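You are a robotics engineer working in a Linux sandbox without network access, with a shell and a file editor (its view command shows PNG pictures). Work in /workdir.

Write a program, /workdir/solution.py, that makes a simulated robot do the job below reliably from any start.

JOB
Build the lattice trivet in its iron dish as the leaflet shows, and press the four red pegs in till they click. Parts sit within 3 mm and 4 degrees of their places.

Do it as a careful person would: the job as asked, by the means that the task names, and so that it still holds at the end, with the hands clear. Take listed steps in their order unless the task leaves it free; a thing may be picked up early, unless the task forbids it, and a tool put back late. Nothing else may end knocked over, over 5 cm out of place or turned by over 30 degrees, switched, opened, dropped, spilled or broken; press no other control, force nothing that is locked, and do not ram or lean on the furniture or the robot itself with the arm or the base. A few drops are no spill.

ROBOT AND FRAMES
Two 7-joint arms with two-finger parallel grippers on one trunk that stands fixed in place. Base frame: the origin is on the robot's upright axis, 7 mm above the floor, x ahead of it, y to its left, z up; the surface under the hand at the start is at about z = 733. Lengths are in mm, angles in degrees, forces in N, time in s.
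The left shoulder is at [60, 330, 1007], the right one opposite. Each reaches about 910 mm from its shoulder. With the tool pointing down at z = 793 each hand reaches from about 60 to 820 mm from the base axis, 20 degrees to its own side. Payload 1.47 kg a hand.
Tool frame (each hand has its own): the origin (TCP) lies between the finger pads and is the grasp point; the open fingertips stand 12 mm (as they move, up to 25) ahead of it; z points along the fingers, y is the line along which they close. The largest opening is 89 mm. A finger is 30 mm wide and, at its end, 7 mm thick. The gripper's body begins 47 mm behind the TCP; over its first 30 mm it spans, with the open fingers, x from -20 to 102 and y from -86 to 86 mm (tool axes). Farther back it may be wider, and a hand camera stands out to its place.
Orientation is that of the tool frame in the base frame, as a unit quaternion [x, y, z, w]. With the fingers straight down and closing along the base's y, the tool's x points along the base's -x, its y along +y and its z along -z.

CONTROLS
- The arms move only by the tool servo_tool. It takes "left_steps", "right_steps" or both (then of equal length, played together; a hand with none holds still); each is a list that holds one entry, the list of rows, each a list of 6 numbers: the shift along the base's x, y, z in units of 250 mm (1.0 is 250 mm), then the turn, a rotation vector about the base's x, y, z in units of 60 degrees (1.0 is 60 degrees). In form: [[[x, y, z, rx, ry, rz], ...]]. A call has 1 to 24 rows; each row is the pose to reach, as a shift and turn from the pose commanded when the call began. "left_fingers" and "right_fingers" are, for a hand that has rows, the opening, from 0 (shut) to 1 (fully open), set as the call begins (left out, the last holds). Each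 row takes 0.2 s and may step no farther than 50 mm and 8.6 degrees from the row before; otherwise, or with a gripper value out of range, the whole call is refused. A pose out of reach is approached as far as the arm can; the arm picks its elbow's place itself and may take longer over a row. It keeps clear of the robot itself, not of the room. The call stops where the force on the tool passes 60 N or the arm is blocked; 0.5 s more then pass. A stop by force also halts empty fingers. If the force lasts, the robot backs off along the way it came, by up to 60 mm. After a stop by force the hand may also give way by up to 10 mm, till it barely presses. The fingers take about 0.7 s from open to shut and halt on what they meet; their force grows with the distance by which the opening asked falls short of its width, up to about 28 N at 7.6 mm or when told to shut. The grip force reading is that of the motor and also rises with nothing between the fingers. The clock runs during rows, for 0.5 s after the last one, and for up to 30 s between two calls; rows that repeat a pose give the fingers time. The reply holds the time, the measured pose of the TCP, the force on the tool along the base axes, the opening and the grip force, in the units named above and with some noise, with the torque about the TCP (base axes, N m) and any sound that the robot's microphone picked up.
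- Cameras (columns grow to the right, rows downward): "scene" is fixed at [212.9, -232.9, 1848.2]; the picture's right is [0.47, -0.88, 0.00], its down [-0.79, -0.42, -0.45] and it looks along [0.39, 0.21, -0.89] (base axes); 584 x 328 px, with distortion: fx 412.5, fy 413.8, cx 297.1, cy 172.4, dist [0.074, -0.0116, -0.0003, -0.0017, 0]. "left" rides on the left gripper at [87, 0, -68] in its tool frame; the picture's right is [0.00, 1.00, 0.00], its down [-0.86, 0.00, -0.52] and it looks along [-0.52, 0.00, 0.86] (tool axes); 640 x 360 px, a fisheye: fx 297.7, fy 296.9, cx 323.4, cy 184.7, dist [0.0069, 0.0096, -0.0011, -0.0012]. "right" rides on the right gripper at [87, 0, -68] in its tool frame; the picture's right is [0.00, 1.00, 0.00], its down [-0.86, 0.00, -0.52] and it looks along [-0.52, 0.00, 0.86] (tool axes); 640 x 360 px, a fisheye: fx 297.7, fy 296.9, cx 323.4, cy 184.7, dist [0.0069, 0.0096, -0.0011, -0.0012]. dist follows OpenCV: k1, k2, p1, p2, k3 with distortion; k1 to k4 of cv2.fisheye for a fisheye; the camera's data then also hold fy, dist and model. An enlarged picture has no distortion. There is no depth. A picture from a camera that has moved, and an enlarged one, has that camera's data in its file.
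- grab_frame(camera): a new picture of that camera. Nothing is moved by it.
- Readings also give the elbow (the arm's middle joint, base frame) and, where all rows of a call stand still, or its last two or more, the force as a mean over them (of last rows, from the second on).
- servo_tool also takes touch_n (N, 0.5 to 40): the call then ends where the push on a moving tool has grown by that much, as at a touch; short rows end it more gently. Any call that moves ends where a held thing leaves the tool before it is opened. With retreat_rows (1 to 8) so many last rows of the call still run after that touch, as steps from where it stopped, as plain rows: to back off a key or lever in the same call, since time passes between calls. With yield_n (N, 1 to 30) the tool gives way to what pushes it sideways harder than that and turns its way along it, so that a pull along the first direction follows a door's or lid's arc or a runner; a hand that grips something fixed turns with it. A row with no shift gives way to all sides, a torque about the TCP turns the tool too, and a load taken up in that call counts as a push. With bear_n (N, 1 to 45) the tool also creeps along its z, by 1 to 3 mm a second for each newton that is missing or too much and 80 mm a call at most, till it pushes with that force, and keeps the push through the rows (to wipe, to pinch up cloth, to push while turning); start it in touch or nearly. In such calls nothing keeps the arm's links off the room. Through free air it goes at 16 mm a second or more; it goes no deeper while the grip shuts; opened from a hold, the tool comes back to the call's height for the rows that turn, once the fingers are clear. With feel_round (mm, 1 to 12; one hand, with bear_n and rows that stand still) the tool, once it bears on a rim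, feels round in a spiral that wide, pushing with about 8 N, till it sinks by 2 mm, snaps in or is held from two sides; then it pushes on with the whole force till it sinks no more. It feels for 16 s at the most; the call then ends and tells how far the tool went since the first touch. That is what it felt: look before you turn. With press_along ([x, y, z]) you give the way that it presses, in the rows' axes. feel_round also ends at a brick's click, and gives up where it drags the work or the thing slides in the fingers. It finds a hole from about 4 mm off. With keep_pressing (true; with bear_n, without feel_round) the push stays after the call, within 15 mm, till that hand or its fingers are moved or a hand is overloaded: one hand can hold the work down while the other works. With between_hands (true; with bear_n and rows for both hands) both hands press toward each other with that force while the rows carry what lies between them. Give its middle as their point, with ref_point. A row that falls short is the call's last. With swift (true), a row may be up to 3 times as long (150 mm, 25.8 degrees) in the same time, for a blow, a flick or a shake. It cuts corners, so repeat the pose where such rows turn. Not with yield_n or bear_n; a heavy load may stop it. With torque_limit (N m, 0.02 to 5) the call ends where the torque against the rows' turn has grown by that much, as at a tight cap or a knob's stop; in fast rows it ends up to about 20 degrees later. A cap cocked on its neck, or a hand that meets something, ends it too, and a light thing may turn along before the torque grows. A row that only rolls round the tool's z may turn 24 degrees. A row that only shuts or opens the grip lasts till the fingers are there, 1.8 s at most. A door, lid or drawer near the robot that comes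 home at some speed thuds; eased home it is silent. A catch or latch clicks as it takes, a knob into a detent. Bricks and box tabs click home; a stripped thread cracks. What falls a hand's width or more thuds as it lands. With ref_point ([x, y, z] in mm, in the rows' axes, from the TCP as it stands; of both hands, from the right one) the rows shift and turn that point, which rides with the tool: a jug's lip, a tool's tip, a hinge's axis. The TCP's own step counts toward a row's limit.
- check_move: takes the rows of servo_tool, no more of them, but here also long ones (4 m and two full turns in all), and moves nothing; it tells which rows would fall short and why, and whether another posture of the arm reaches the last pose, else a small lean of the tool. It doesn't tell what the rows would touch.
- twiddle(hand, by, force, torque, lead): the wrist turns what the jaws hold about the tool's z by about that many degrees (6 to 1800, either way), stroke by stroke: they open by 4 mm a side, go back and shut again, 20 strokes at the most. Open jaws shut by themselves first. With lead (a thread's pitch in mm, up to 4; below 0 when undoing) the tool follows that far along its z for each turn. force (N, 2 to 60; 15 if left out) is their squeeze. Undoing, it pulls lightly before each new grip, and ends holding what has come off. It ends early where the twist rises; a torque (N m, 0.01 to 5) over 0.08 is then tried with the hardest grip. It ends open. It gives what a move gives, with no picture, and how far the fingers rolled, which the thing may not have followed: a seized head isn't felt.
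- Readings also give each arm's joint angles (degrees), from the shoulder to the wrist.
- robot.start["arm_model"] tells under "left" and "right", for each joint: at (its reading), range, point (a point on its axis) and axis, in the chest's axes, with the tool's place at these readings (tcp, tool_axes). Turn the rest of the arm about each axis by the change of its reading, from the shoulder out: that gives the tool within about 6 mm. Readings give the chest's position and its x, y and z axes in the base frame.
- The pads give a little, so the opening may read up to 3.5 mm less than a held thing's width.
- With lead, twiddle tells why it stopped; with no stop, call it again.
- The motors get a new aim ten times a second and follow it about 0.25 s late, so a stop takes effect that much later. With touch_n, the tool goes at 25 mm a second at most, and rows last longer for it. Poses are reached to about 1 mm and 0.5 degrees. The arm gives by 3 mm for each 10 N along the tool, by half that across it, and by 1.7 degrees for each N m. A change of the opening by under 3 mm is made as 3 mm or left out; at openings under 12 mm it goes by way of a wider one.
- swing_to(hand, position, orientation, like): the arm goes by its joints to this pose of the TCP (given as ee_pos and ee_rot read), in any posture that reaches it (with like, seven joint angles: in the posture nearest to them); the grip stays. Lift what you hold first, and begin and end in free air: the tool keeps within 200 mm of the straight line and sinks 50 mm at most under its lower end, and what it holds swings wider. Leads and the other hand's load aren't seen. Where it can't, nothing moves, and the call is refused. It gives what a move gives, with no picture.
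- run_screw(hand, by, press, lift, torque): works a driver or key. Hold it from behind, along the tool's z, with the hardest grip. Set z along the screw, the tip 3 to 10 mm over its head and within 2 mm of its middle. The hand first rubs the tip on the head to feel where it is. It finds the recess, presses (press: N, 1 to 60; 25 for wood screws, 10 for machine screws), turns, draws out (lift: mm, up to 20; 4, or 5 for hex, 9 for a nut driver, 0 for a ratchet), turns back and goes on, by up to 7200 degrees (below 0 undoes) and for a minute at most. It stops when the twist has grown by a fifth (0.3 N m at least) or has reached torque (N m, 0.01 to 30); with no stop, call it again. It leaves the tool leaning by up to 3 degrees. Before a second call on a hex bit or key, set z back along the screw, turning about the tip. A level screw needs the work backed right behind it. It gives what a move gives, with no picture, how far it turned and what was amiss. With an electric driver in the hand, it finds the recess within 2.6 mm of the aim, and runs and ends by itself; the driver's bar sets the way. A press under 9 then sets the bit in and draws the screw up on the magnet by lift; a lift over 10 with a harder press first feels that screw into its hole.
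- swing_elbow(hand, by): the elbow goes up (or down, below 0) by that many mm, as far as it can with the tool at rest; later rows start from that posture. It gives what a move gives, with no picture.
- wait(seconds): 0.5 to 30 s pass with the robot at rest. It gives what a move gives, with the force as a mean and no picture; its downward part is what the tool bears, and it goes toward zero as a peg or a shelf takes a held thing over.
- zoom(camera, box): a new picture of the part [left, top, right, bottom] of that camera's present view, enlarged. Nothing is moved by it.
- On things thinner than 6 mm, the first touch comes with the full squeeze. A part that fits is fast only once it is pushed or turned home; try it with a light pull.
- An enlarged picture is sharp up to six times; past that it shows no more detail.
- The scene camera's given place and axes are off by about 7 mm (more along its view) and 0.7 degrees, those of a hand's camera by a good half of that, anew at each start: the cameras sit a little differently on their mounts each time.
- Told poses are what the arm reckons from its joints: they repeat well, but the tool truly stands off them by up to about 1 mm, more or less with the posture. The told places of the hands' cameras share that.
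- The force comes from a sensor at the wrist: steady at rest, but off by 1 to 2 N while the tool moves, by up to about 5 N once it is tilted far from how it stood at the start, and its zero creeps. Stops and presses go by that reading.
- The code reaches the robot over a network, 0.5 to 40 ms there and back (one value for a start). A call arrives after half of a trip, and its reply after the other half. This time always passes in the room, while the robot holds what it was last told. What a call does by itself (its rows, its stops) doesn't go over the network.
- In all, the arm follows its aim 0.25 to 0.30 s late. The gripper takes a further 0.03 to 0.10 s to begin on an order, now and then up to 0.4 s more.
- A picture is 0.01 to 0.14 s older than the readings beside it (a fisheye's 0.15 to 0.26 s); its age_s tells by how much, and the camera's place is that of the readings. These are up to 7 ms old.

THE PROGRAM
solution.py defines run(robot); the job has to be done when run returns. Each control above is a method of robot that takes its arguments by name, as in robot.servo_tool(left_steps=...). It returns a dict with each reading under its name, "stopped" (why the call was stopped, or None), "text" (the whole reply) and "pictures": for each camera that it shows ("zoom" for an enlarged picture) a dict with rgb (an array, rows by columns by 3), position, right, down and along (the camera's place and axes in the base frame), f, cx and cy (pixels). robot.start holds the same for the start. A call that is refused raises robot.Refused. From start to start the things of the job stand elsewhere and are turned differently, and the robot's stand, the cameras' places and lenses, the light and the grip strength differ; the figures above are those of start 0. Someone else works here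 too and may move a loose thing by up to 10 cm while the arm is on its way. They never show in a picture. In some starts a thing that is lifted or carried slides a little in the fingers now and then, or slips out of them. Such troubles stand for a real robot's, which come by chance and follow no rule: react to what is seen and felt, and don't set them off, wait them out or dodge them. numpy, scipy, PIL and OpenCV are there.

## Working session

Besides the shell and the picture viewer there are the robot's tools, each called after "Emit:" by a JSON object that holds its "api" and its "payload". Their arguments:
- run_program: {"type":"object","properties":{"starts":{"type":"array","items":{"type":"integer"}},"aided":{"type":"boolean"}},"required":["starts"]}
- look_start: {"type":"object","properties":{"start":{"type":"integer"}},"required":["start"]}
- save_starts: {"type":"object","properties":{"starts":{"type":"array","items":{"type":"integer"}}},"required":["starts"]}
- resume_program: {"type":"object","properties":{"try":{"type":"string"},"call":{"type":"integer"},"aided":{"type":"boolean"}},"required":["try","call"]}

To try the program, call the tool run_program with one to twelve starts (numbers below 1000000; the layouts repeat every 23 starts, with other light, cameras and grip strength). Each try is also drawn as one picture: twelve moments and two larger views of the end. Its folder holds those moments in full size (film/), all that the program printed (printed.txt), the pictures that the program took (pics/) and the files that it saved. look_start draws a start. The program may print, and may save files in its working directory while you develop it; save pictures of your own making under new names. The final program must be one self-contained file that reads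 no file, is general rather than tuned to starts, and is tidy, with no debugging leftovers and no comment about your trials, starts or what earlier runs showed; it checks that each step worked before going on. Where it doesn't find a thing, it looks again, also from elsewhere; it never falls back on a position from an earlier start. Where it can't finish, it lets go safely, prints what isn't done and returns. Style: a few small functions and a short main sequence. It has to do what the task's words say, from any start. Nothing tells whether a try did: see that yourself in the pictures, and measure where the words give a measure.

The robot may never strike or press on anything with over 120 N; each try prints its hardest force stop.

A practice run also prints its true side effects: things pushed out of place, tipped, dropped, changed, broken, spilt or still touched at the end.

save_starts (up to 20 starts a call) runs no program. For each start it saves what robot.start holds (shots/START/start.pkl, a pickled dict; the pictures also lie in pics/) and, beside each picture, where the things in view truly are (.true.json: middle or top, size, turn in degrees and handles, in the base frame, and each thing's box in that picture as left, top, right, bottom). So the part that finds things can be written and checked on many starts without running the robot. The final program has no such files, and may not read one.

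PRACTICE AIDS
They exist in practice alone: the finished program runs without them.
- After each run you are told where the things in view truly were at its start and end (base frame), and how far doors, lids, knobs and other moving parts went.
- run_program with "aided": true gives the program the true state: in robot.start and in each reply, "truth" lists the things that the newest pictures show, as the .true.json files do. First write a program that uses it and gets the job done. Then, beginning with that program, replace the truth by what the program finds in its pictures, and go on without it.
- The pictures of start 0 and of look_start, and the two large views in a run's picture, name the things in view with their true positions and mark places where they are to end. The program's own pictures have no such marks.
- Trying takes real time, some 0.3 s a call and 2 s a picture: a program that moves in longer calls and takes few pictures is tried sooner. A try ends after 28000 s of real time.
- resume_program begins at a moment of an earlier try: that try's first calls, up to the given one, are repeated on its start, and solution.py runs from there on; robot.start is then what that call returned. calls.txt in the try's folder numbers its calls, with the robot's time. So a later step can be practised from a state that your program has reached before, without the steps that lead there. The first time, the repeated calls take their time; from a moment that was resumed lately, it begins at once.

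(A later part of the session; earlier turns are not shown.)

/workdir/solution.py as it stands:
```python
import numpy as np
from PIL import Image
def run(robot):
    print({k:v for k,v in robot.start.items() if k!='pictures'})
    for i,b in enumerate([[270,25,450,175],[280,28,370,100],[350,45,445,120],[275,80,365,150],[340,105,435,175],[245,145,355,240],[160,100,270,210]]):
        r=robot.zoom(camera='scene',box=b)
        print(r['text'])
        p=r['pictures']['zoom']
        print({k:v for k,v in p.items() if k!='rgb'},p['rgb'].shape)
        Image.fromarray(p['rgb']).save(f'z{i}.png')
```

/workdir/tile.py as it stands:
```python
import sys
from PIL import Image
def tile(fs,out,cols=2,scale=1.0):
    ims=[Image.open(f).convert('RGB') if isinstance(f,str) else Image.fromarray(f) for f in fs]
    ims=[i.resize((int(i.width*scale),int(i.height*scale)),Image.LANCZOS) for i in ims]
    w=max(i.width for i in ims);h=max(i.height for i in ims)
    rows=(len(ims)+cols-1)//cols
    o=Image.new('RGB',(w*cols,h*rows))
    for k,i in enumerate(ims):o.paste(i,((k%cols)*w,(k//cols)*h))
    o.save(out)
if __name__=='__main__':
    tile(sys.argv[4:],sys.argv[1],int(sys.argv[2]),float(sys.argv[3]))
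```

```bash
mkdir -p /workdir/dev && cd /workdir && cat > dev/x0.py <<'EOF'
import numpy as np, pickle, time
from scipy.spatial.transform import Rotation as Rot
def pose(r,h): return np.array(r[h+'_ee_pos']),Rot.from_quat(r[h+'_ee_rot']).as_matrix()
def tool(yaw,tilt):
    # yaw: heading of the tool x (camera side); tilt: fingers lean towards that heading
    return (Rot.from_euler('z',yaw,degrees=True)*Rot.from_euler('y',-tilt,degrees=True)).as_matrix()@np.diag([1.,-1,-1])
class A:
    def __init__(s,robot): s.robot=robot; s.r=robot.start; s.pics=[]
    def move(s,h,p,R=None,fingers=None,step=45,**kw):
        for it in range(6):
            p0,R0=pose(s.r,h)
            R=R0 if R is None else R
            d=np.array(p)-p0; w=np.degrees(Rot.from_matrix(R@R0.T).as_rotvec())
            n=int(max(1,np.ceil(np.linalg.norm(d)/step),np.ceil(np.linalg.norm(w)/8)))
            rows=[list(np.r_[d/250,w/60]*(k+1)/n) for k in range(min(n,24))]
            a={h+'_steps':[rows]}
            if fingers is not None: a[h+'_fingers']=fingers/89
            s.r=s.robot.servo_tool(**a,**kw)
            if n<=24 or s.r['stopped']: break
        p0,R0=pose(s.r,h)
        print('move',h,np.round(p,1),'err',np.round(p0-p,1),round(np.degrees(Rot.from_matrix(R@R0.T).magnitude()),2),s.r['stopped'],s.r[h+'_joint angles'],'F',s.r[h+'_ft_force'],'w',s.r[h+'_grip_width'],'t',s.r['time'])
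        return s.r
    def swing(s,h,p,R,like=None):
        a={} if like is None else {'like':list(like)}
        s.r=s.robot.swing_to(hand=h,position=list(map(float,p)),orientation=list(Rot.from_matrix(R).as_quat()),**a)
        p0,R0=pose(s.r,h)
        print('swing',h,np.round(p,1),'err',np.round(p0-p,1),s.r['stopped'],s.r[h+'_joint angles'],s.r['time'])
    def pic(s,h,box=None):
        r=s.robot.grab_frame(camera=h) if box is None else s.robot.zoom(camera=h,box=box)
        p=dict(list(r['pictures'].values())[0]); p['hand']=h; p['box']=box
        p['r']={k:v for k,v in s.r.items() if k not in('pictures',)}
        p['truth']=r.get('truth')
        s.pics.append(p)
        return r
    def save(s): pickle.dump(s.pics,open('pics.pkl','wb'))
CAM=np.array([87,0,-68.])
def zbox(z,cx=323,cy=185): return [int(cx-320/z),int(cy-180/z),int(cx+320/z),int(cy+180/z)]
EOF
cat dev/x0.py - > solution.py <<'EOF'
def run(robot):
    a=A(robot)
    R=tool(0,31.2)
    a.swing('right',np.array([600,-150,1100])-R@CAM,R)
    print(a.r['text']); print(a.r.keys())
    a.move('right',np.array([667,-25,1060])-R@CAM,R)
    print(a.r['text']); print(a.r.keys(),a.r['pictures'].keys())
    r=a.pic('right'); print(r['text'],r.keys())
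    a.pic('right',zbox(1.5)); a.pic('right',zbox(3))
    a.move('right',np.array([660,-300,1000])-R@CAM,R)
    a.pic('right'); a.pic('right',zbox(2))
    a.swing('left',np.array([600,270,1100])-R@CAM,R)
    a.pic('left')
    a.move('left',np.array([580,270,1000])-R@CAM,R)
    a.pic('left');a.pic('left',zbox(2))
    R=tool(0,0)
    a.move('left',np.array([680,270,900]),R,fingers=0)
    a.pic('left');a.pic('left',zbox(2.5,323,230))
    a.move('right',np.array([720,-30,850]),R,fingers=16)
    a.pic('right');a.pic('right',zbox(4,260,200))
    a.save()
EOF
```

```text
(no output)
```

Emit:
{"api": "run_program", "payload": {"starts": [0], "aided": true}}

```text
start 0: the program ran to its end; ended at 16 s after 19 calls; force stops 0; side effects: none; picture: runs/004_start0/film.png
truly, at the start (base frame, mm): short maple slat middle [532.0, 251.0, 743.0], turned -74.0 degrees; long maple slat middle [633.0, 277.0, 743.0], turned -85.0 degrees; short maple slat middle [431.0, 119.0, 743.0], turned -106.0 degrees; short walnut slat middle [641.0, -288.0, 743.0], turned -68.0 degrees; long walnut slat middle [450.0, -263.0, 743.0], turned -50.0 degrees; long walnut slat middle [714.0, -324.0, 743.0], turned -82.0 degrees; short walnut slat middle [890.0, -340.0, 743.0], turned 117.0 degrees; red peg middle [574.0, 303.0, 747.0], turned -122.0 degrees; red peg middle [759.0, 404.0, 747.0], turned 171.0 degrees; red peg middle [781.0, 337.0, 747.0], turned -30.0 degrees; red peg middle [403.0, -16.0, 747.0], turned 129.0 degrees; setting wheel middle [507.0, 483.0, 738.0], turned -85.0 degrees; peg block middle [700.0, 269.0, 751.0], turned -85.0 degrees; mill crank middle [571.0, 506.0, 749.0], turned -85.0 degrees; trivet dish middle [667.0, -25.0, 741.0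], turned -85.0 degrees; thumb nut middle [499.0, 539.0, 739.0], turned -85.0 degrees
truly, at the end (base frame, mm): short maple slat middle [532.0, 251.0, 743.0], turned -74.0 degrees; long maple slat middle [633.0, 277.0, 743.0], turned -85.0 degrees; short maple slat middle [431.0, 119.0, 743.0], turned -106.0 degrees; short walnut slat middle [641.0, -288.0, 743.0], turned -68.0 degrees; long walnut slat middle [450.0, -263.0, 743.0], turned -50.0 degrees; long walnut slat middle [714.0, -324.0, 743.0], turned -82.0 degrees; short walnut slat middle [890.0, -340.0, 743.0], turned 117.0 degrees; red peg middle [574.0, 303.0, 747.0], turned -122.0 degrees; red peg middle [759.0, 404.0, 747.0], turned 171.0 degrees; red peg middle [781.0, 337.0, 747.0], turned -30.0 degrees; red peg middle [403.0, -16.0, 747.0], turned 129.0 degrees; trivet dish middle [667.0, -25.0, 741.0], turned -85.0 degrees; peg block middle [700.0, 269.0, 751.0], turned -85.0 degrees; leaflet middle [938.0, -24.0, 865.0], turned -87.0 degrees; bean hopper middle [684.0, 499.0, 764.0], turned -85.0 degrees; mill crank middle [571.0, 506.0, 749.0], turned -85.0 degrees
]
chest axes: [[1.0, 0.0, 0.0], [0.0, 1.0, 0.0], [0.0, 0.0, 1.0]]
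dict_keys(['stopped', 'text', 'time', 'left_ee_pos', 'left_ee_rot', 'left_ft_force', 'left_moment', 'left_grip_width', 'left_gripper_force', 'left_joint angles', 'left_elbow', 'right_ee_pos', 'right_ee_rot', 'right_ft_force', 'right_moment', 'right_grip_width', 'right_gripper_force', 'right_joint angles', 'right_elbow', 'chest position', 'chest axes', 'truth', 'pictures'])
move right [627.8 -25.  956.8] err [0.7 0.  0.7] 0.2 None [-86.8, -47.8, 103.9, 103.4, 47.5, 39.5, 3.6] F [0.5, -0.3, -0.2] w 88.8 t 5.0
time: 5.0
left_ee_pos: [462.0, 267.0, 983.2]
left_ee_rot: [0.0, 1.0, -0.002, 0.002]
left_ft_force: [-0.2, 0.2, -0.2]
left_moment: [-0.03, -0.02, 0.0]
left_grip_width: 88.8
left_gripper_force: 0.0
left_joint angles: [89.5, -40.4, -65.4, 125.2, -37.2, 77.1, -140.1]
left_elbow: [105.9, 504.0, 1243.8]
right_ee_pos: [628.5, -25.0, 957.5]
right_ee_rot: [0.963, -0.001, 0.27, 0.001]
right_ft_force: [0.5, -0.3, -0.2]
right_moment: [0.03, 0.04, 0.02]
right_grip_width: 88.8
right_gripper_force: 0.1
right_joint angles: [-86.8, -47.8, 103.9, 103.4, 47.5, 39.5, 3.6]
right_elbow: [98.0, -102.0, 1193.9]
right joints allow a turn about the tool's z of: [180.0, -220.0]
chest position: [0.1, -0.0, 1007.0]
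chest axes: [[1.0, 0.0, 0.0], [0.0, 1.0, 0.0], [0.0, 0.0, 1.0]]
dict_keys(['stopped', 'text', 'time', 'left_ee_pos', 'left_ee_rot', 'left_ft_force', 'left_moment', 'left_grip_width', 'left_gripper_force', 'left_joint angles', 'left_elbow', 'right_ee_pos', 'right_ee_rot', 'right_ft_force', 'right_moment', 'right_grip_width', 'right_gripper_force', 'right_joint angles', 'right_elbow', "right joints allow a turn about the tool's z of", 'chest position', 'chest axes', 'truth', 'pictures']) dict_keys([])
taken dict_keys(['stopped', 'text', 'taken', 'truth', 'pictures'])
move right [ 620.8 -300.   896.8] err [-0.6 -0.4 -0.1] 0.35 None [-106.9, -25.3, 112.0, 127.9, 60.8, 18.8, -41.0] F [0.4, 0.1, -0.1] w 88.8 t 7.4
swing left [560.8 270.  996.8] err [ 0.4  0.4 -0.4] None [-35.6, -16.7, 42.8, 137.4, 15.9, 24.6, -3.4] 10.9
move left [540.8 270.  896.8] err [-0.8 -0.8 -0.3] 0.01 None [-44.5, -7.1, 53.6, 148.8, 3.6, 4.7, 7.0] F [0.3, 0.1, 0.0] w 88.8 t 12.3
move left [680 270 900] err [0.4 0.7 1.1] 0.16 None [-27.1, 42.6, 47.3, 80.4, -31.7, 70.8, 22.9] F [0.3, 0.0, 0.3] w 0.0 t 13.7
move right [720 -30 850] err [-2.7 -7.7 -1.1] 0.53 None [-148.2, -76.5, 129.9, 20.2, 47.9, 89.8, 16.3] F [1.1, -0.1, 0.0] w 16.1 t 16.1
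```

```bash
cd /workdir; d=$(ls -d runs/* | tail -1); echo $d; cat $d/printed.txt | cut -c1-400; cat $d/calls.txt | cut -c1-150 | head -8; ls $d/pics/*.png
```

```text
runs/004_start0
swing right [ 560.8 -150.   996.8] err [-0.3 -0.1 -0.8] None [-62.5, -38.1, 77.9, 127.8, 45.5, 36.8, -8.8] 3.6
time: 3.6
left_ee_pos: [462.1, 267.0, 983.2]
left_ee_rot: [0.0, 1.0, -0.002, 0.001]
left_ft_force: [-0.3, 0.2, 0.0]
left_moment: [-0.02, -0.04, 0.0]
left_grip_width: 88.8
left_gripper_force: 0.0
left_joint angles: [89.6, -40.4, -65.5, 125.2, -37.2, 77.2, -140.1]
left_elbow: [105.9, 504.0, 1243.8]
right_ee_pos: [560.5, -150.1, 996.0]
right_ee_rot: [0.963, -0.001, 0.268, 0.001]
right_ft_force: [0.4, 0.2, -0.2]
right_moment: [-0.02, 0.04, -0.02]
right_grip_width: 88.8
right_gripper_force: 0.0
right_joint angles: [-62.5, -38.1, 77.9, 127.8, 45.5, 36.8, -8.8]
right_elbow: [26.0, -153.9, 1244.0]
chest position: [0.1, -0.0, 1007.0]
chest axes: [[1.0, 0.0, 0.0], [0.0, 1.0, 0.0], [0.0, 0.0, 1.0]]
dict_keys(['stopped', 'text', 'time', 'left_ee_pos', 'left_ee_rot', 'left_ft_force', 'left_moment', 'left_grip_width', 'left_gripper_force', 'left_joint angles', 'left_elbow', 'right_ee_pos', 'right_ee_rot', 'right_ft_force', 'right_moment', 'right_grip_width', 'right_gripper_force', 'right_joint angles', 'right_elbow', 'chest position', 'chest axes', 'truth', 'pictures'])
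move right [627.8 -25.  956.8] err [0.7 0.  0.7] 0.2 None [-86.8, -47.8, 103.9, 103.4, 47.5, 39.5, 3.6] F [0.5, -0.3, -0.2] w 88.8 t 5.0
time: 5.0
left_ee_pos: [462.0, 267.0, 983.2]
left_ee_rot: [0.0, 1.0, -0.002, 0.002]
left_ft_force: [-0.2, 0.2, -0.2]
left_moment: [-0.03, -0.02, 0.0]
left_grip_width: 88.8
left_gripper_force: 0.0
left_joint angles: [89.5, -40.4, -65.4, 125.2, -37.2, 77.1, -140.1]
left_elbow: [105.9, 504.0, 1243.8]
right_ee_pos: [628.5, -25.0, 957.5]
right_ee_rot: [0.963, -0.001, 0.27, 0.001]
right_ft_force: [0.5, -0.3, -0.2]
right_moment: [0.03, 0.04, 0.02]
right_grip_width: 88.8
right_gripper_force: 0.1
right_joint angles: [-86.8, -47.8, 103.9, 103.4, 47.5, 39.5, 3.6]
right_elbow: [98.0, -102.0, 1193.9]
right joints allow a turn about the tool's z of: [180.0, -220.0]
chest position: [0.1, -0.0, 1007.0]
chest axes: [[1.0, 0.0, 0.0], [0.0, 1.0, 0.0], [0.0, 0.0, 1.0]]
dict_keys(['stopped', 'text', 'time', 'left_ee_pos', 'left_ee_rot', 'left_ft_force', 'left_moment', 'left_grip_width', 'left_gripper_force', 'left_joint angles', 'left_elbow', 'right_ee_pos', 'right_ee_rot', 'right_ft_force', 'right_moment', 'right_grip_width', 'right_gripper_force', 'right_joint angles', 'right_elbow', "right joints allow a turn about the tool's z of", 'chest position', 'chest ax
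taken dict_keys(['stopped', 'text', 'taken', 'truth', 'pictures'])
move right [ 620.8 -300.   896.8] err [-0.6 -0.4 -0.1] 0.35 None [-106.9, -25.3, 112.0, 127.9, 60.8, 18.8, -41.0] F [0.4, 0.1, -0.1] w 88.8 t 7.4
swing left [560.8 270.  996.8] err [ 0.4  0.4 -0.4] None [-35.6, -16.7, 42.8, 137.4, 15.9, 24.6, -3.4] 10.9
move left [540.8 270.  896.8] err [-0.8 -0.8 -0.3] 0.01 None [-44.5, -7.1, 53.6, 148.8, 3.6, 4.7, 7.0] F [0.3, 0.1, 0.0] w 88.8 t 12.3
move left [680 270 900] err [0.4 0.7 1.1] 0.16 None [-27.1, 42.6, 47.3, 80.4, -31.7, 70.8, 22.9] F [0.3, 0.0, 0.3] w 0.0 t 13.7
move right [720 -30 850] err [-2.7 -7.7 -1.1] 0.53 None [-148.2, -76.5, 129.9, 20.2, 47.9, 89.8, 16.3] F [1.1, -0.1, 0.0] w 16.1 t 16.1
1 3.6 s swing_to
2 5.0 s servo_tool
3 5.1 s grab_frame
4 5.1 s zoom
5 5.2 s zoom
6 7.4 s servo_tool
7 7.4 s grab_frame
8 7.5 s zoom
runs/004_start0/pics/000_left.png
runs/004_start0/pics/000_right.png
runs/004_start0/pics/000_scene.png
runs/004_start0/pics/004_right.png
runs/004_start0/pics/005_zoom.png
runs/004_start0/pics/006_zoom.png
runs/004_start0/pics/008_right.png
runs/004_start0/pics/009_zoom.png
runs/004_start0/pics/012_left.png
runs/004_start0/pics/014_left.png
runs/004_start0/pics/015_zoom.png
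runs/004_start0/pics/017_left.png
runs/004_start0/pics/018_zoom.png
runs/004_start0/pics/021_right.png
runs/004_start0/pics/022_zoom.png
```

```bash
cd /workdir && python tile.py /tmp/a.png 3 1 $(ls runs/004_start0/pics/*.png | tail -12)
```

```text
(no output)
```

View /tmp/a.png

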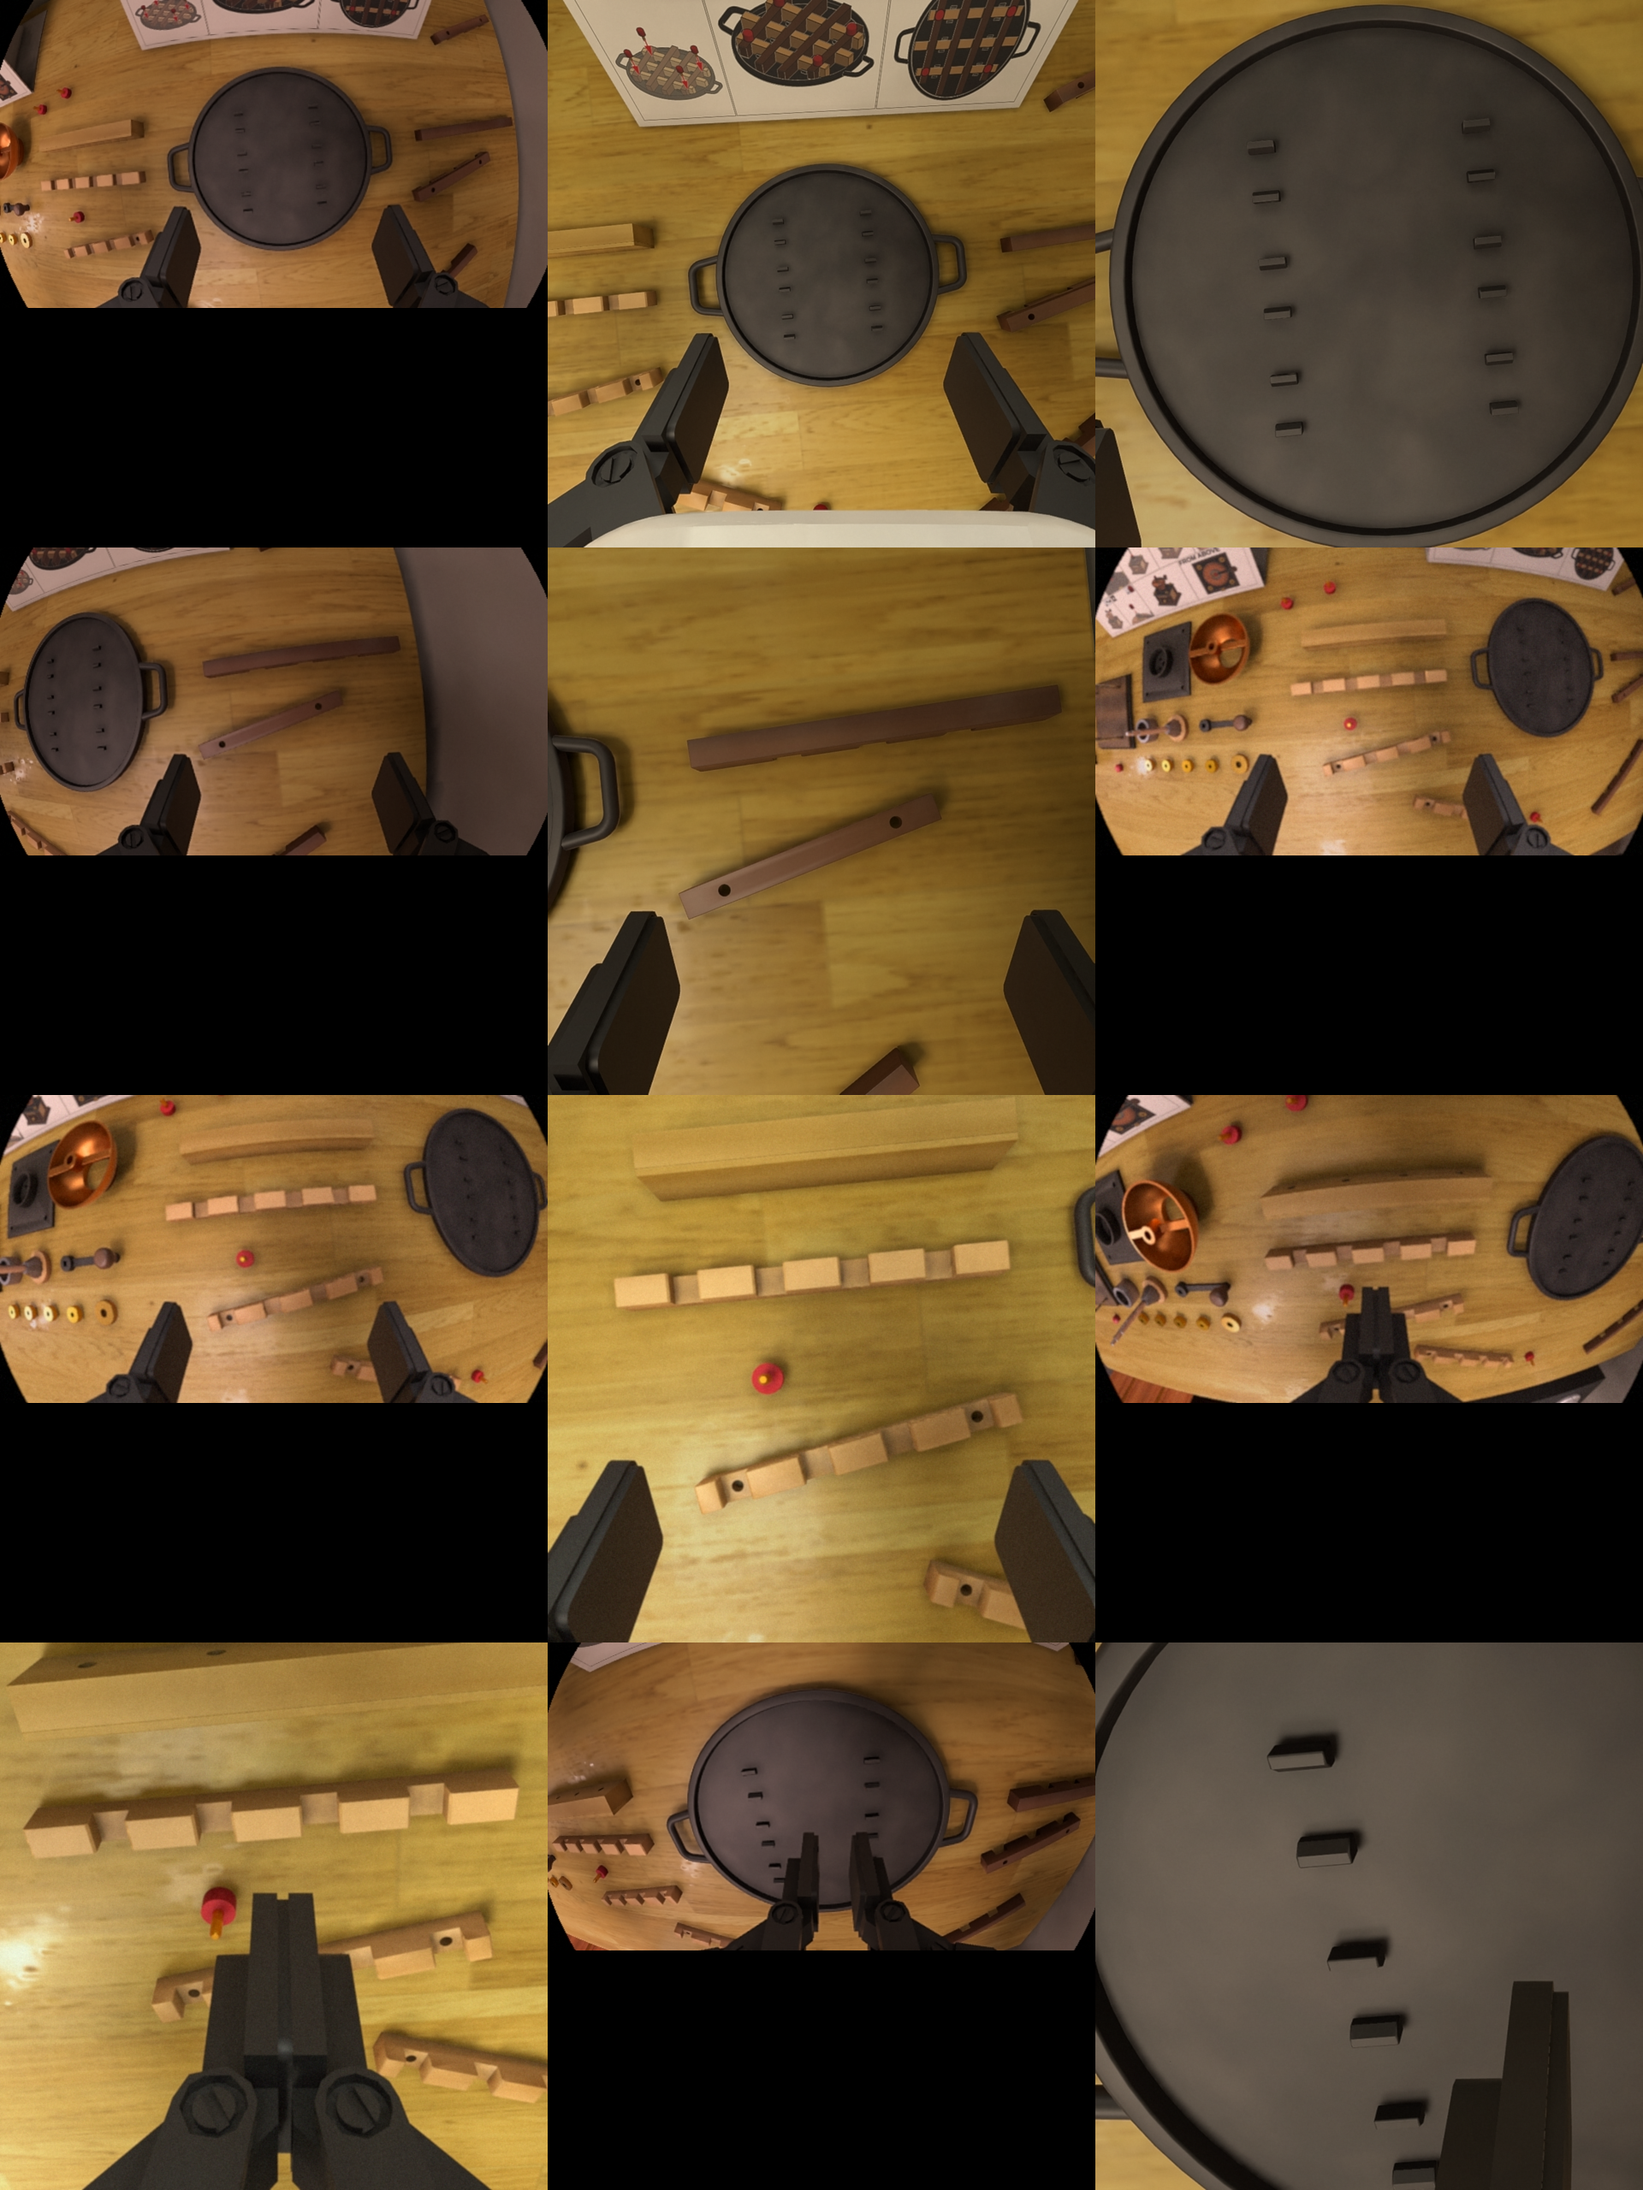

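```bash
cd /workdir && python - <<'EOF'
import pickle,numpy as np
P=pickle.load(open('runs/004_start0/pics.pkl','rb'))
for p in P: print(p['hand'],p['box'],p['f'],p['cx'],p['cy'],p['rgb'].shape,p['position'],p['along'])
seen={}
for p in P:
    for t in p['truth'] or []: seen[t['name']]=t
for k in ('leaflet','bean hopper'): print(seen.get(k))
print(seen.keys())
EOF
cat dev/x0.py - > solution.py <<'EOF'
def run(robot):
    a=A(robot)
    def view(h,cam,yaw,tilt,z,swing=False,**k):
        R=tool(yaw,tilt)
        if swing: a.swing(h,np.array(cam)-R@CAM,R)
        else: a.move(h,np.array(cam)-R@CAM,R)
        for zz in z: a.pic(h,zbox(zz,**k) if zz>1 else [0,0,640,360])
    view('right',[620,-300,1150],0,31.2,[1,1.5],True)
    view('right',[620,-150,1150],0,31.2,[2])
    view('right',[760,-250,1100],0,31.2,[2])
    view('right',[560,-250,1100],60,31.2,[2])
    view('right',[560,-280,1100],-60,31.2,[2])
    view('right',[700,-200,1050],0,0,[2])
    view('right',[641,-288,950],22,31.2,[2,4])
    view('right',[780,-230,880],22,0,[2,4])
    view('right',[667,-25,950],5,31.2,[2,4])
    view('right',[667,50,890],95,0,[2,4])
    view('right',[560,-300,1100],0,31.2,[])
    view('left',[620,300,1150],0,31.2,[1.5],True)
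    view('left',[620,100,1150],0,31.2,[2])
    view('left',[760,250,1100],0,31.2,[2])
    view('left',[560,250,1100],60,31.2,[2])
    view('left',[560,200,1100],-60,31.2,[2])
    view('left',[700,200,1050],0,0,[2])
    view('left',[633,277,950],5,31.2,[3,6])
    view('left',[532,251,950],16,31.2,[3.5,6])
    view('left',[680,300,880],0,0,[2,6])
    view('left',[690,300,860],0,-20,[2,6])
    view('left',[667,-25,950],5,31.2,[2,4])
    a.save()
EOF
```

```text
right None 297.7 323.4 184.7 (360, 640, 3) [ 666.3  -25.2 1060.8] [ 2.8e-03 -6.0e-04 -1.0e+00]
right [109, 65, 536, 305] 345.1 321.8 319.3 (640, 640, 3) [ 666.1  -24.9 1060.9] [ 3.3e-03 -2.0e-04 -1.0e+00]
right [216, 125, 429, 245] 844.6 322.8 318.9 (640, 640, 3) [ 666.   -24.9 1060.9] [ 0.0035  0.     -1.    ]
right None 297.7 323.4 184.7 (360, 640, 3) [ 658.3 -300.8 1000.2] [ 0.0041  0.0038 -1.    ]
right [163, 95, 483, 275] 520.5 320.8 319.2 (640, 640, 3) [ 658.4 -300.7 1000.2] [ 0.0041  0.0041 -1.    ]
left None 297.7 323.4 184.7 (360, 640, 3) [ 600.7  271.2 1098.6] [ 5.e-04 -1.e-04 -1.e+00]
left None 297.7 323.4 184.7 (360, 640, 3) [579.8 270.3 998.3] [ 1.e-04  9.e-04 -1.e+00]
left [163, 95, 483, 275] 520.5 320.8 319.2 (640, 640, 3) [579.8 270.3 998.3] [ 1.e-04  8.e-04 -1.e+00]
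left None 297.7 323.4 184.7 (360, 640, 3) [767.2 271.3 967.6] [-0.5183  0.001  -0.8553]
left [195, 158, 451, 302] 660.7 321.0 204.4 (640, 640, 3) [767.2 271.1 967.3] [-0.5183  0.0014 -0.8553]
right None 297.7 323.4 184.7 (360, 640, 3) [803.2 -38.  918.2] [-0.5099 -0.0025 -0.8603]
right [180, 155, 340, 245] 1091.9 577.9 257.4 (640, 640, 3) [803.2 -37.6 918.7] [-0.5094 -0.0021 -0.8606]
{'name': 'leaflet', 'centre': [938.0, -24.0, 865.0], 'size': [420.0, 193.0, 265.0], 'yaw': -87.0, 'tilt': 0, 'foot_top_z': [733.0, 998.0]}
{'name': 'bean hopper', 'centre': [684.0, 499.0, 764.0], 'size': [105.0, 105.0, 62.0], 'yaw': -85.0, 'tilt': 0, 'foot_top_z': [733.0, 795.0]}
dict_keys(['short maple slat', 'long maple slat', 'short walnut slat', 'long walnut slat', 'red peg', 'trivet dish', 'setting wheel', 'peg block', 'leaflet', 'mill crank', 'thumb nut', 'bean hopper'])
```

Emit:
{"api": "run_program", "payload": {"starts": [0], "aided": true}}

```text
start 0: the program ran to its end; ended at 55 s after 53 calls; force stops 0; side effects: none; picture: runs/005_start0/film.png
truly, at the start (base frame, mm): short maple slat middle [532.0, 251.0, 743.0], turned -74.0 degrees; long maple slat middle [633.0, 277.0, 743.0], turned -85.0 degrees; short maple slat middle [431.0, 119.0, 743.0], turned -106.0 degrees; short walnut slat middle [641.0, -288.0, 743.0], turned -68.0 degrees; long walnut slat middle [450.0, -263.0, 743.0], turned -50.0 degrees; long walnut slat middle [714.0, -324.0, 743.0], turned -82.0 degrees; short walnut slat middle [890.0, -340.0, 743.0], turned 117.0 degrees; red peg middle [574.0, 303.0, 747.0], turned -122.0 degrees; red peg middle [759.0, 404.0, 747.0], turned 171.0 degrees; red peg middle [781.0, 337.0, 747.0], turned -30.0 degrees; red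 peg middle [403.0, -16.0, 747.0], turned 129.0 degrees; setting wheel middle [507.0, 483.0, 738.0], turned -85.0 degrees; peg block middle [700.0, 269.0, 751.0], turned -85.0 degrees; mill crank middle [571.0, 506.0, 749.0], turned -85.0 degrees; trivet dish middle [667.0, -25.0, 741.0], turned -85.0 degrees; thumb nut middle [499.0, 539.0, 739.0], turned -85.0 degrees
truly, at the end (base frame, mm): short maple slat middle [532.0, 251.0, 743.0], turned -74.0 degrees; long maple slat middle [633.0, 277.0, 743.0], turned -85.0 degrees; short maple slat middle [431.0, 119.0, 743.0], turned -106.0 degrees; short walnut slat middle [641.0, -288.0, 743.0], turned -68.0 degrees; long walnut slat middle [450.0, -263.0, 743.0], turned -50.0 degrees; long walnut slat middle [714.0, -324.0, 743.0], turned -82.0 degrees; short walnut slat middle [890.0, -340.0, 743.0], turned 117.0 degrees; red peg middle [574.0, 303.0, 747.0], turned -122.0 degrees; red peg middle [759.0, 404.0, 747.0], turned 171.0 degrees; red peg middle [781.0, 337.0, 747.0], turned -30.0 degrees; red peg middle [403.0, -16.0, 747.0], turned 129.0 degrees; trivet dish middle [667.0, -25.0, 741.0], turned -85.0 degrees; leaflet middle [938.0, -24.0, 865.0], turned -87.0 degrees; peg block middle [700.0, 269.0, 751.0], turned -85.0 degrees
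88.8 t 13.1
move right [ 613. -200.  982.] err [0.2 0.1 0.3] 0.47 None [-139.5, -21.6, 146.8, 90.2, 12.1, 71.9, 4.8] F [0.0, 0.0, 0.0] w 88.8 t 15.7
move right [ 604.7 -302.7  846.8] err [-0.2  0.6  0.6] 0.26 None [-156.7, -14.4, 162.0, 129.9, 64.1, 13.5, -75.1] F [0.5, 0.5, -0.2] w 88.8 t 17.3
move right [ 699.3 -262.6  812. ] err [-0.3 -1.  -1.2] 0.16 None [-147.4, -50.5, 141.1, 79.3, 33.3, 61.7, -33.7] F [0.1, -0.1, -0.1] w 88.8 t 19.1
move right [628.  -28.4 846.8] err [-0.8  1.   0.9] 0.13 None [-103.5, -40.8, 131.8, 110.4, 39.8, 16.6, 2.1] F [0.2, 0.2, -0.1] w 88.8 t 21.1
move right [674.6 -36.7 822. ] err [ 1.6 -0.9 -0.6] 0.16 None [-138.9, -55.5, 151.9, 62.5, 25.0, 67.5, -81.0] F [-0.1, 0.1, -0.1] w 88.8 t 24.2
move right [ 520.8 -300.   996.8] err [  6.2  16.  -10.3] 5.25 stopped in row 13 (right hand): the arm was blocked (forearm on something outside); the commanded pose is now the measured one [-131.3, 24.2, 137.8, 142.6, -37.0, 29.4, 27.7] F [0.4, -0.2, -0.1] w 88.8 t 27.6
swing left [ 580.8  300.  1046.8] err [-0.5  0.3 -0.3] None [-31.1, -15.0, 33.1, 129.2, 12.1, 32.5, -5.2] 31.8
move left [ 580.8  100.  1046.8] err [ 0.6 -0.2  0.9] 0.01 None [-34.3, -2.9, 61.0, 116.1, -18.3, 38.6, 39.0] F [0.6, 0.2, -0.1] w 88.8 t 33.4
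move left [720.8 250.  996.8] err [-0.3 -0.7  0.1] 0.23 None [-35.0, 25.4, 49.7, 99.9, -39.8, 36.7, 33.6] F [0.2, 0.3, -0.5] w 88.8 t 35.9
move left [540.4 216.1 996.8] err [ 0.3  0.8 -0.6] 0.37 None [-19.8, 1.9, 46.5, 115.1, -36.0, 66.5, 102.0] F [0.1, -0.2, -0.4] w 88.8 t 38.9
move left [540.4 233.9 996.8] err [ 0.2 -0.4  0. ] 0.3 None [14.8, -8.3, -11.9, 128.2, 33.6, 47.2, -77.5] F [-0.1, -0.1, -0.2] w 88.8 t 42.6
move left [613. 200. 982.] err [-0.1  0.3  0.4] 0.16 None [18.7, 18.7, -6.5, 90.5, 2.1, 71.0, 12.0] F [0.1, -0.1, 0.2] w 88.8 t 45.1
move left [594.  273.6 846.8] err [ 0.9  0.  -0.2] 0.05 None [27.7, 13.2, -24.4, 137.3, -28.4, -0.2, 38.7] F [0.0, 0.6, -0.4] w 88.8 t 46.6
move left [494.3 240.2 846.8] err [-0.7 -0.2 -0.6] 0.42 None [78.3, -4.5, -68.0, 147.8, -74.5, 17.2, 94.6] F [0.5, -0.4, 0.0] w 88.8 t 47.9
move left [593. 300. 812.] err [-0.4  0.9 -0.2] 0.32 None [32.6, 27.6, -31.7, 112.1, 19.6, 45.9, -10.1] F [-0.2, 0.0, 0.1] w 88.8 t 50.5
move left [585.  300.  825.9] err [ 0.  -1.1  1.1] 0.3 None [25.5, 39.0, -29.3, 88.9, 17.8, 77.3, -8.7] F [0.1, -0.5, 0.6] w 88.8 t 51.8
move left [628.  -28.4 846.8] err [ 0.3  1.4 -1. ] 0.31 None [71.3, 42.2, -40.9, 101.0, 8.5, 22.6, 41.7] F [0.2, 0.2, 0.1] w 88.8 t 54.9
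```

```bash
cd /workdir && cat > dev/kin.py <<'EOF'
import numpy as np,pickle
from scipy.spatial.transform import Rotation as Rot
def fk(m,q,chest=np.array([0,0,1007.])):
    R=np.eye(3);t=np.zeros(3);pts=[];axs=[]
    for i in range(7):
        p=R@m['point'][i]+t;a=R@m['axis'][i]
        pts.append(p+chest);axs.append(a)
        Q=Rot.from_rotvec(a/np.linalg.norm(a)*np.radians(q[i]-m['at'][i])).as_matrix()
        R=Q@R;t=Q@(t-p)+p
    return np.array(pts),np.array(axs),R@m['tcp']+t+chest,R@np.array(m['tool_axes']).T
EOF
python - <<'EOF'
import sys;sys.path.insert(0,'dev')
from kin import *
np.set_printoptions(precision=2,suppress=True,linewidth=150)
d=pickle.load(open('shots/0/start.pkl','rb'))
p,a,t,R=fk(d['arm_model']['right'],[-131.3, 24.2, 137.8, 142.6, -37.0, 29.4, 27.7]);print(p,t)
for h in('left','right'):
    p,a,t,R=fk(d['arm_model'][h],np.zeros(7));print(np.c_[p,a],t,R)
EOF
grep -n "stopped" runs/005_start0/printed.txt | cut -c1-80; python tile.py /tmp/a.png 3 1 runs/005_start0/film/0[1-6]*.png
```

```text
[[  60.   -330.   1007.  ]
 [  60.   -330.   1007.  ]
 [ -19.29 -420.24 1274.26]
 [  30.58 -416.81 1290.15]
 [ 347.82 -330.25 1166.85]
 [ 347.82 -330.25 1166.85]
 [ 451.37 -287.08 1115.89]] [ 526.76 -284.09  986.48]
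[[  60.    330.   1007.      0.      0.     -1.  ]
 [  60.    330.   1007.     -0.      1.      0.  ]
 [  60.    330.04 1300.05    0.     -0.     -1.  ]
 [ 112.53  330.02 1299.98   -0.      1.      0.  ]
 [  35.04  330.04 1642.39    0.      0.     -1.  ]
 [  35.04  330.04 1642.39   -0.      1.      0.  ]
 [ -40.98  329.95 1739.37   -0.      0.     -1.  ]] [ -40.91  329.93 1889.17] [[-1.  0.  0.]
 [-0. -1. -0.]
 [ 0. -0.  1.]]
[[  60.   -330.   1007.      0.      0.      1.  ]
 [  60.   -330.   1007.     -0.      1.      0.  ]
 [  60.02 -330.01 1300.02    0.     -0.      1.  ]
 [ 112.47 -329.96 1299.96   -0.      1.     -0.  ]
 [  34.86 -330.03 1642.48   -0.     -0.      1.  ]
 [  34.86 -330.03 1642.48    0.      1.      0.  ]
 [ -41.09 -329.98 1739.5    -0.      0.      1.  ]] [ -41.03 -329.99 1889.3 ] [[-1. -0. -0.]
 [ 0. -1.  0.]
 [-0.  0.  1.]]
4:move right [ 540.4 -283.9  996.8] err [16.1  4.  -2.5] 5.38 stopped in row 8 (
11:move right [ 520.8 -300.   996.8] err [  6.2  16.  -10.3] 5.25 stopped in row
```

View /tmp/a.png

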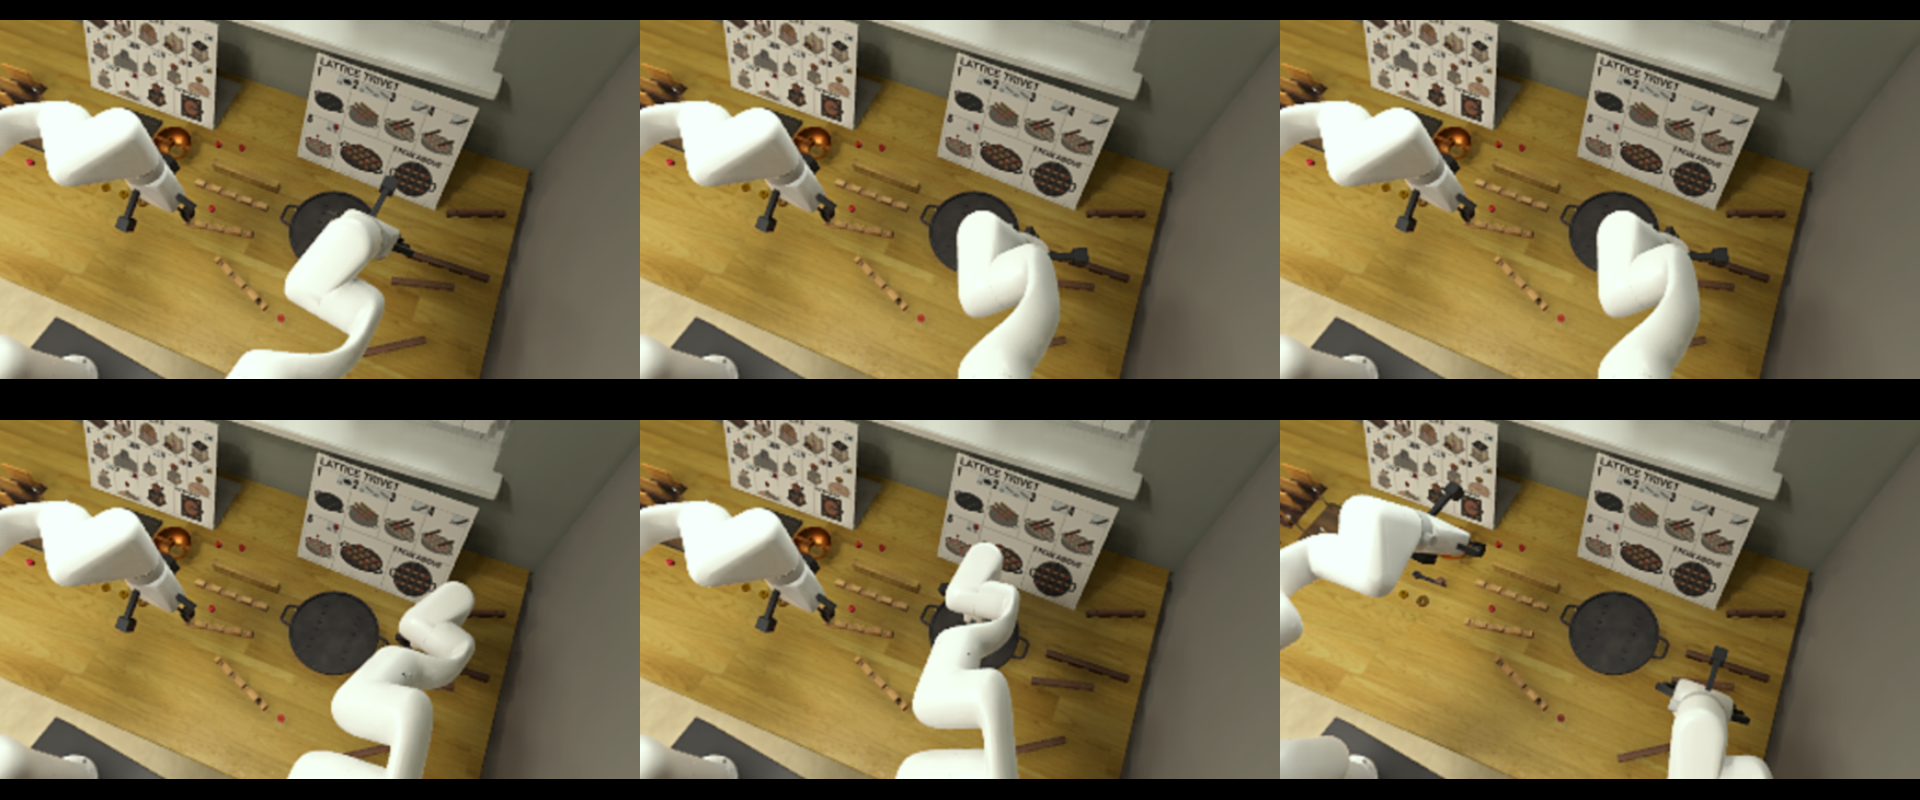

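```bash
cd /workdir && cat > dev/ba.py <<'EOF'
import numpy as np,pickle,cv2,itertools,sys,time
from scipy.spatial.transform import Rotation as Rot
from scipy.optimize import least_squares
np.set_printoptions(precision=3,suppress=True,linewidth=150)
class V:
    def __init__(s,p):
        s.rgb=p['rgb'];s.f=p['f'];s.c=np.array([p['cx'],p['cy']]);s.p0=np.array(p['position'])
        s.R0=Rot.from_matrix(np.array([p['right'],p['down'],p['along']]).T).as_matrix();s.set(np.zeros(6));s.hand=p['hand']
    def set(s,e): s.p=s.p0+s.R0@e[:3]; s.R=s.R0@Rot.from_rotvec(np.radians(e[3:6])).as_matrix()
    def proj(s,X):
        q=(X-s.p)@s.R; return q[...,:2]/q[...,2:]*s.f+s.c
    def hit(s,uv,z):
        d=np.c_[(uv-s.c)/s.f,np.ones(len(uv))]@s.R.T; return s.p+d*((z-s.p[2])/d[:,2])[:,None]
    def ortho(s,c,yaw,w,h,res,img=None):
        u,v=np.meshgrid(np.arange(-w/2,w/2+1e-6,res),np.arange(h/2,-h/2-1e-6,-res));a=np.radians(yaw)
        X=np.stack([c[0]+u*np.cos(a)-v*np.sin(a),c[1]+u*np.sin(a)+v*np.cos(a),c[2]+0*u],-1)
        m=s.proj(X).astype(np.float32);return cv2.remap(s.rgb if img is None else img,m,None,cv2.INTER_CUBIC)
def calib(vs,z0=740):
    sift=cv2.SIFT_create(3000,contrastThreshold=0.006)
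    K=[sift.detectAndCompute(cv2.cvtColor(v.rgb,cv2.COLOR_RGB2GRAY),None) for v in vs]
    M=[]
    for i,j in itertools.combinations(range(len(vs)),2):
        m=[a for a,b in cv2.BFMatcher().knnMatch(K[i][1],K[j][1],k=2) if a.distance<0.8*b.distance]
        if not m: continue
        a=np.array([K[i][0][x.queryIdx].pt for x in m]);b=np.array([K[j][0][x.trainIdx].pt for x in m])
        ok=np.linalg.norm(vs[i].hit(a,z0)-vs[j].hit(b,z0),axis=1)<25
        if ok.sum()>5: M.append((i,j,a[ok]-.25,b[ok]-.25))
    def res(e):
        for v in vs:v.set(e)
        return np.concatenate([(vs[i].hit(a,e[6])-vs[j].hit(b,e[6]))[:,:2].ravel() for i,j,a,b in M])
    e=np.r_[np.zeros(6),z0]
    for sc in (5,1.5,0.5): e=least_squares(res,e,loss='cauchy',f_scale=sc).x
    r=res(e);print(e,len(r),np.median(abs(r)))
    return e,M
if __name__=='__main__':
    P=pickle.load(open('runs/005_start0/pics.pkl','rb'));E={}
    for h in('right','left'):
        vs=[V(p) for p in P if p['hand']==h and 300<p['f']<700]
        e,M=calib(vs);E[h]=e
        for i,j,a,b in M:
            if len(a)>100 and i<3:
                d=(vs[i].hit(a,e[6])-vs[j].hit(b,e[6]))[:,:2];print(i,j,len(a),np.median(d,0),np.median(abs(d-np.median(d,0)),0))
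        calib(vs[:5]);calib(vs[:6])
    pickle.dump(E,open('/tmp/E.pkl','wb'))
    print([(i,p['hand'][0],p['f']) for i,p in enumerate(P)])
EOF
time python dev/ba.py
```

```text
[ -4.446  -1.822  -4.937   0.075  -0.121   0.03  732.807] 11072 0.4883803667669042
0 1 249 [0.24  0.401] [0.282 0.584]
0 2 269 [-1.223  0.189] [0.404 0.672]
0 3 383 [ 0.238 -0.281] [0.194 0.464]
0 4 362 [ 0.098 -0.495] [0.142 0.444]
0 5 206 [-0.134 -0.062] [0.36  0.646]
0 6 112 [-0.058 -0.656] [0.303 0.544]
1 2 217 [-1.669 -0.405] [0.272 0.505]
1 3 313 [ 0.043 -0.602] [0.146 0.424]
1 4 307 [-0.039 -0.816] [0.184 0.458]
1 5 257 [-0.087 -0.116] [0.216 0.514]
1 6 127 [-0.298 -0.934] [0.394 0.516]
2 3 211 [ 1.697 -0.2  ] [0.331 0.444]
2 4 184 [ 1.603 -0.492] [0.298 0.508]
2 5 171 [1.804 0.104] [0.329 0.435]
2 6 115 [ 1.186 -0.553] [0.673 0.592]
[ -4.915  -0.833  62.754   0.282  -0.096  -0.065 664.45 ] 6268 0.42931289683230034
[ -4.441  -2.432  -4.193  -0.014  -0.12    0.05  733.078] 5170 0.33736707387811293
[ -0.227  -1.533  -1.722  -0.209  -0.234   0.143 732.329] 2094 1.0193632362372682
0 2 101 [ 2.019 -1.205] [5.179 2.098]
[ -0.557  -1.689 -78.769  -0.184  -0.206   0.092 808.727] 1258 0.8924578284572533
[ -0.484  -2.133  -1.112  -0.273  -0.203   0.102 731.1  ] 906 0.7622286247655836
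[(0, 'r', 149.2), (1, 'r', 345.1), (2, 'r', 520.5), (3, 'r', 520.5), (4, 'r', 520.5), (5, 'r', 520.5), (6, 'r', 520.5), (7, 'r', 520.5), (8, 'r', 1153.4), (9, 'r', 520.5), (10, 'r', 1153.4), (11, 'r', 520.5), (12, 'r', 1153.4), (13, 'r', 520.5), (14, 'r', 1153.4), (15, 'l', 345.1), (16, 'l', 520.5), (17, 'l', 520.5), (18, 'l', 520.5), (19, 'l', 520.5), (20, 'l', 520.5), (21, 'l', 844.6), (22, 'l', 1755.5), (23, 'l', 998.3), (24, 'l', 1755.5), (25, 'l', 520.5), (26, 'l', 1755.5), (27, 'l', 520.5), (28, 'l', 1755.5), (29, 'l', 520.5), (30, 'l', 1153.4)]
real	0m11.185s
user	0m19.571s
sys	0m0.541s
```

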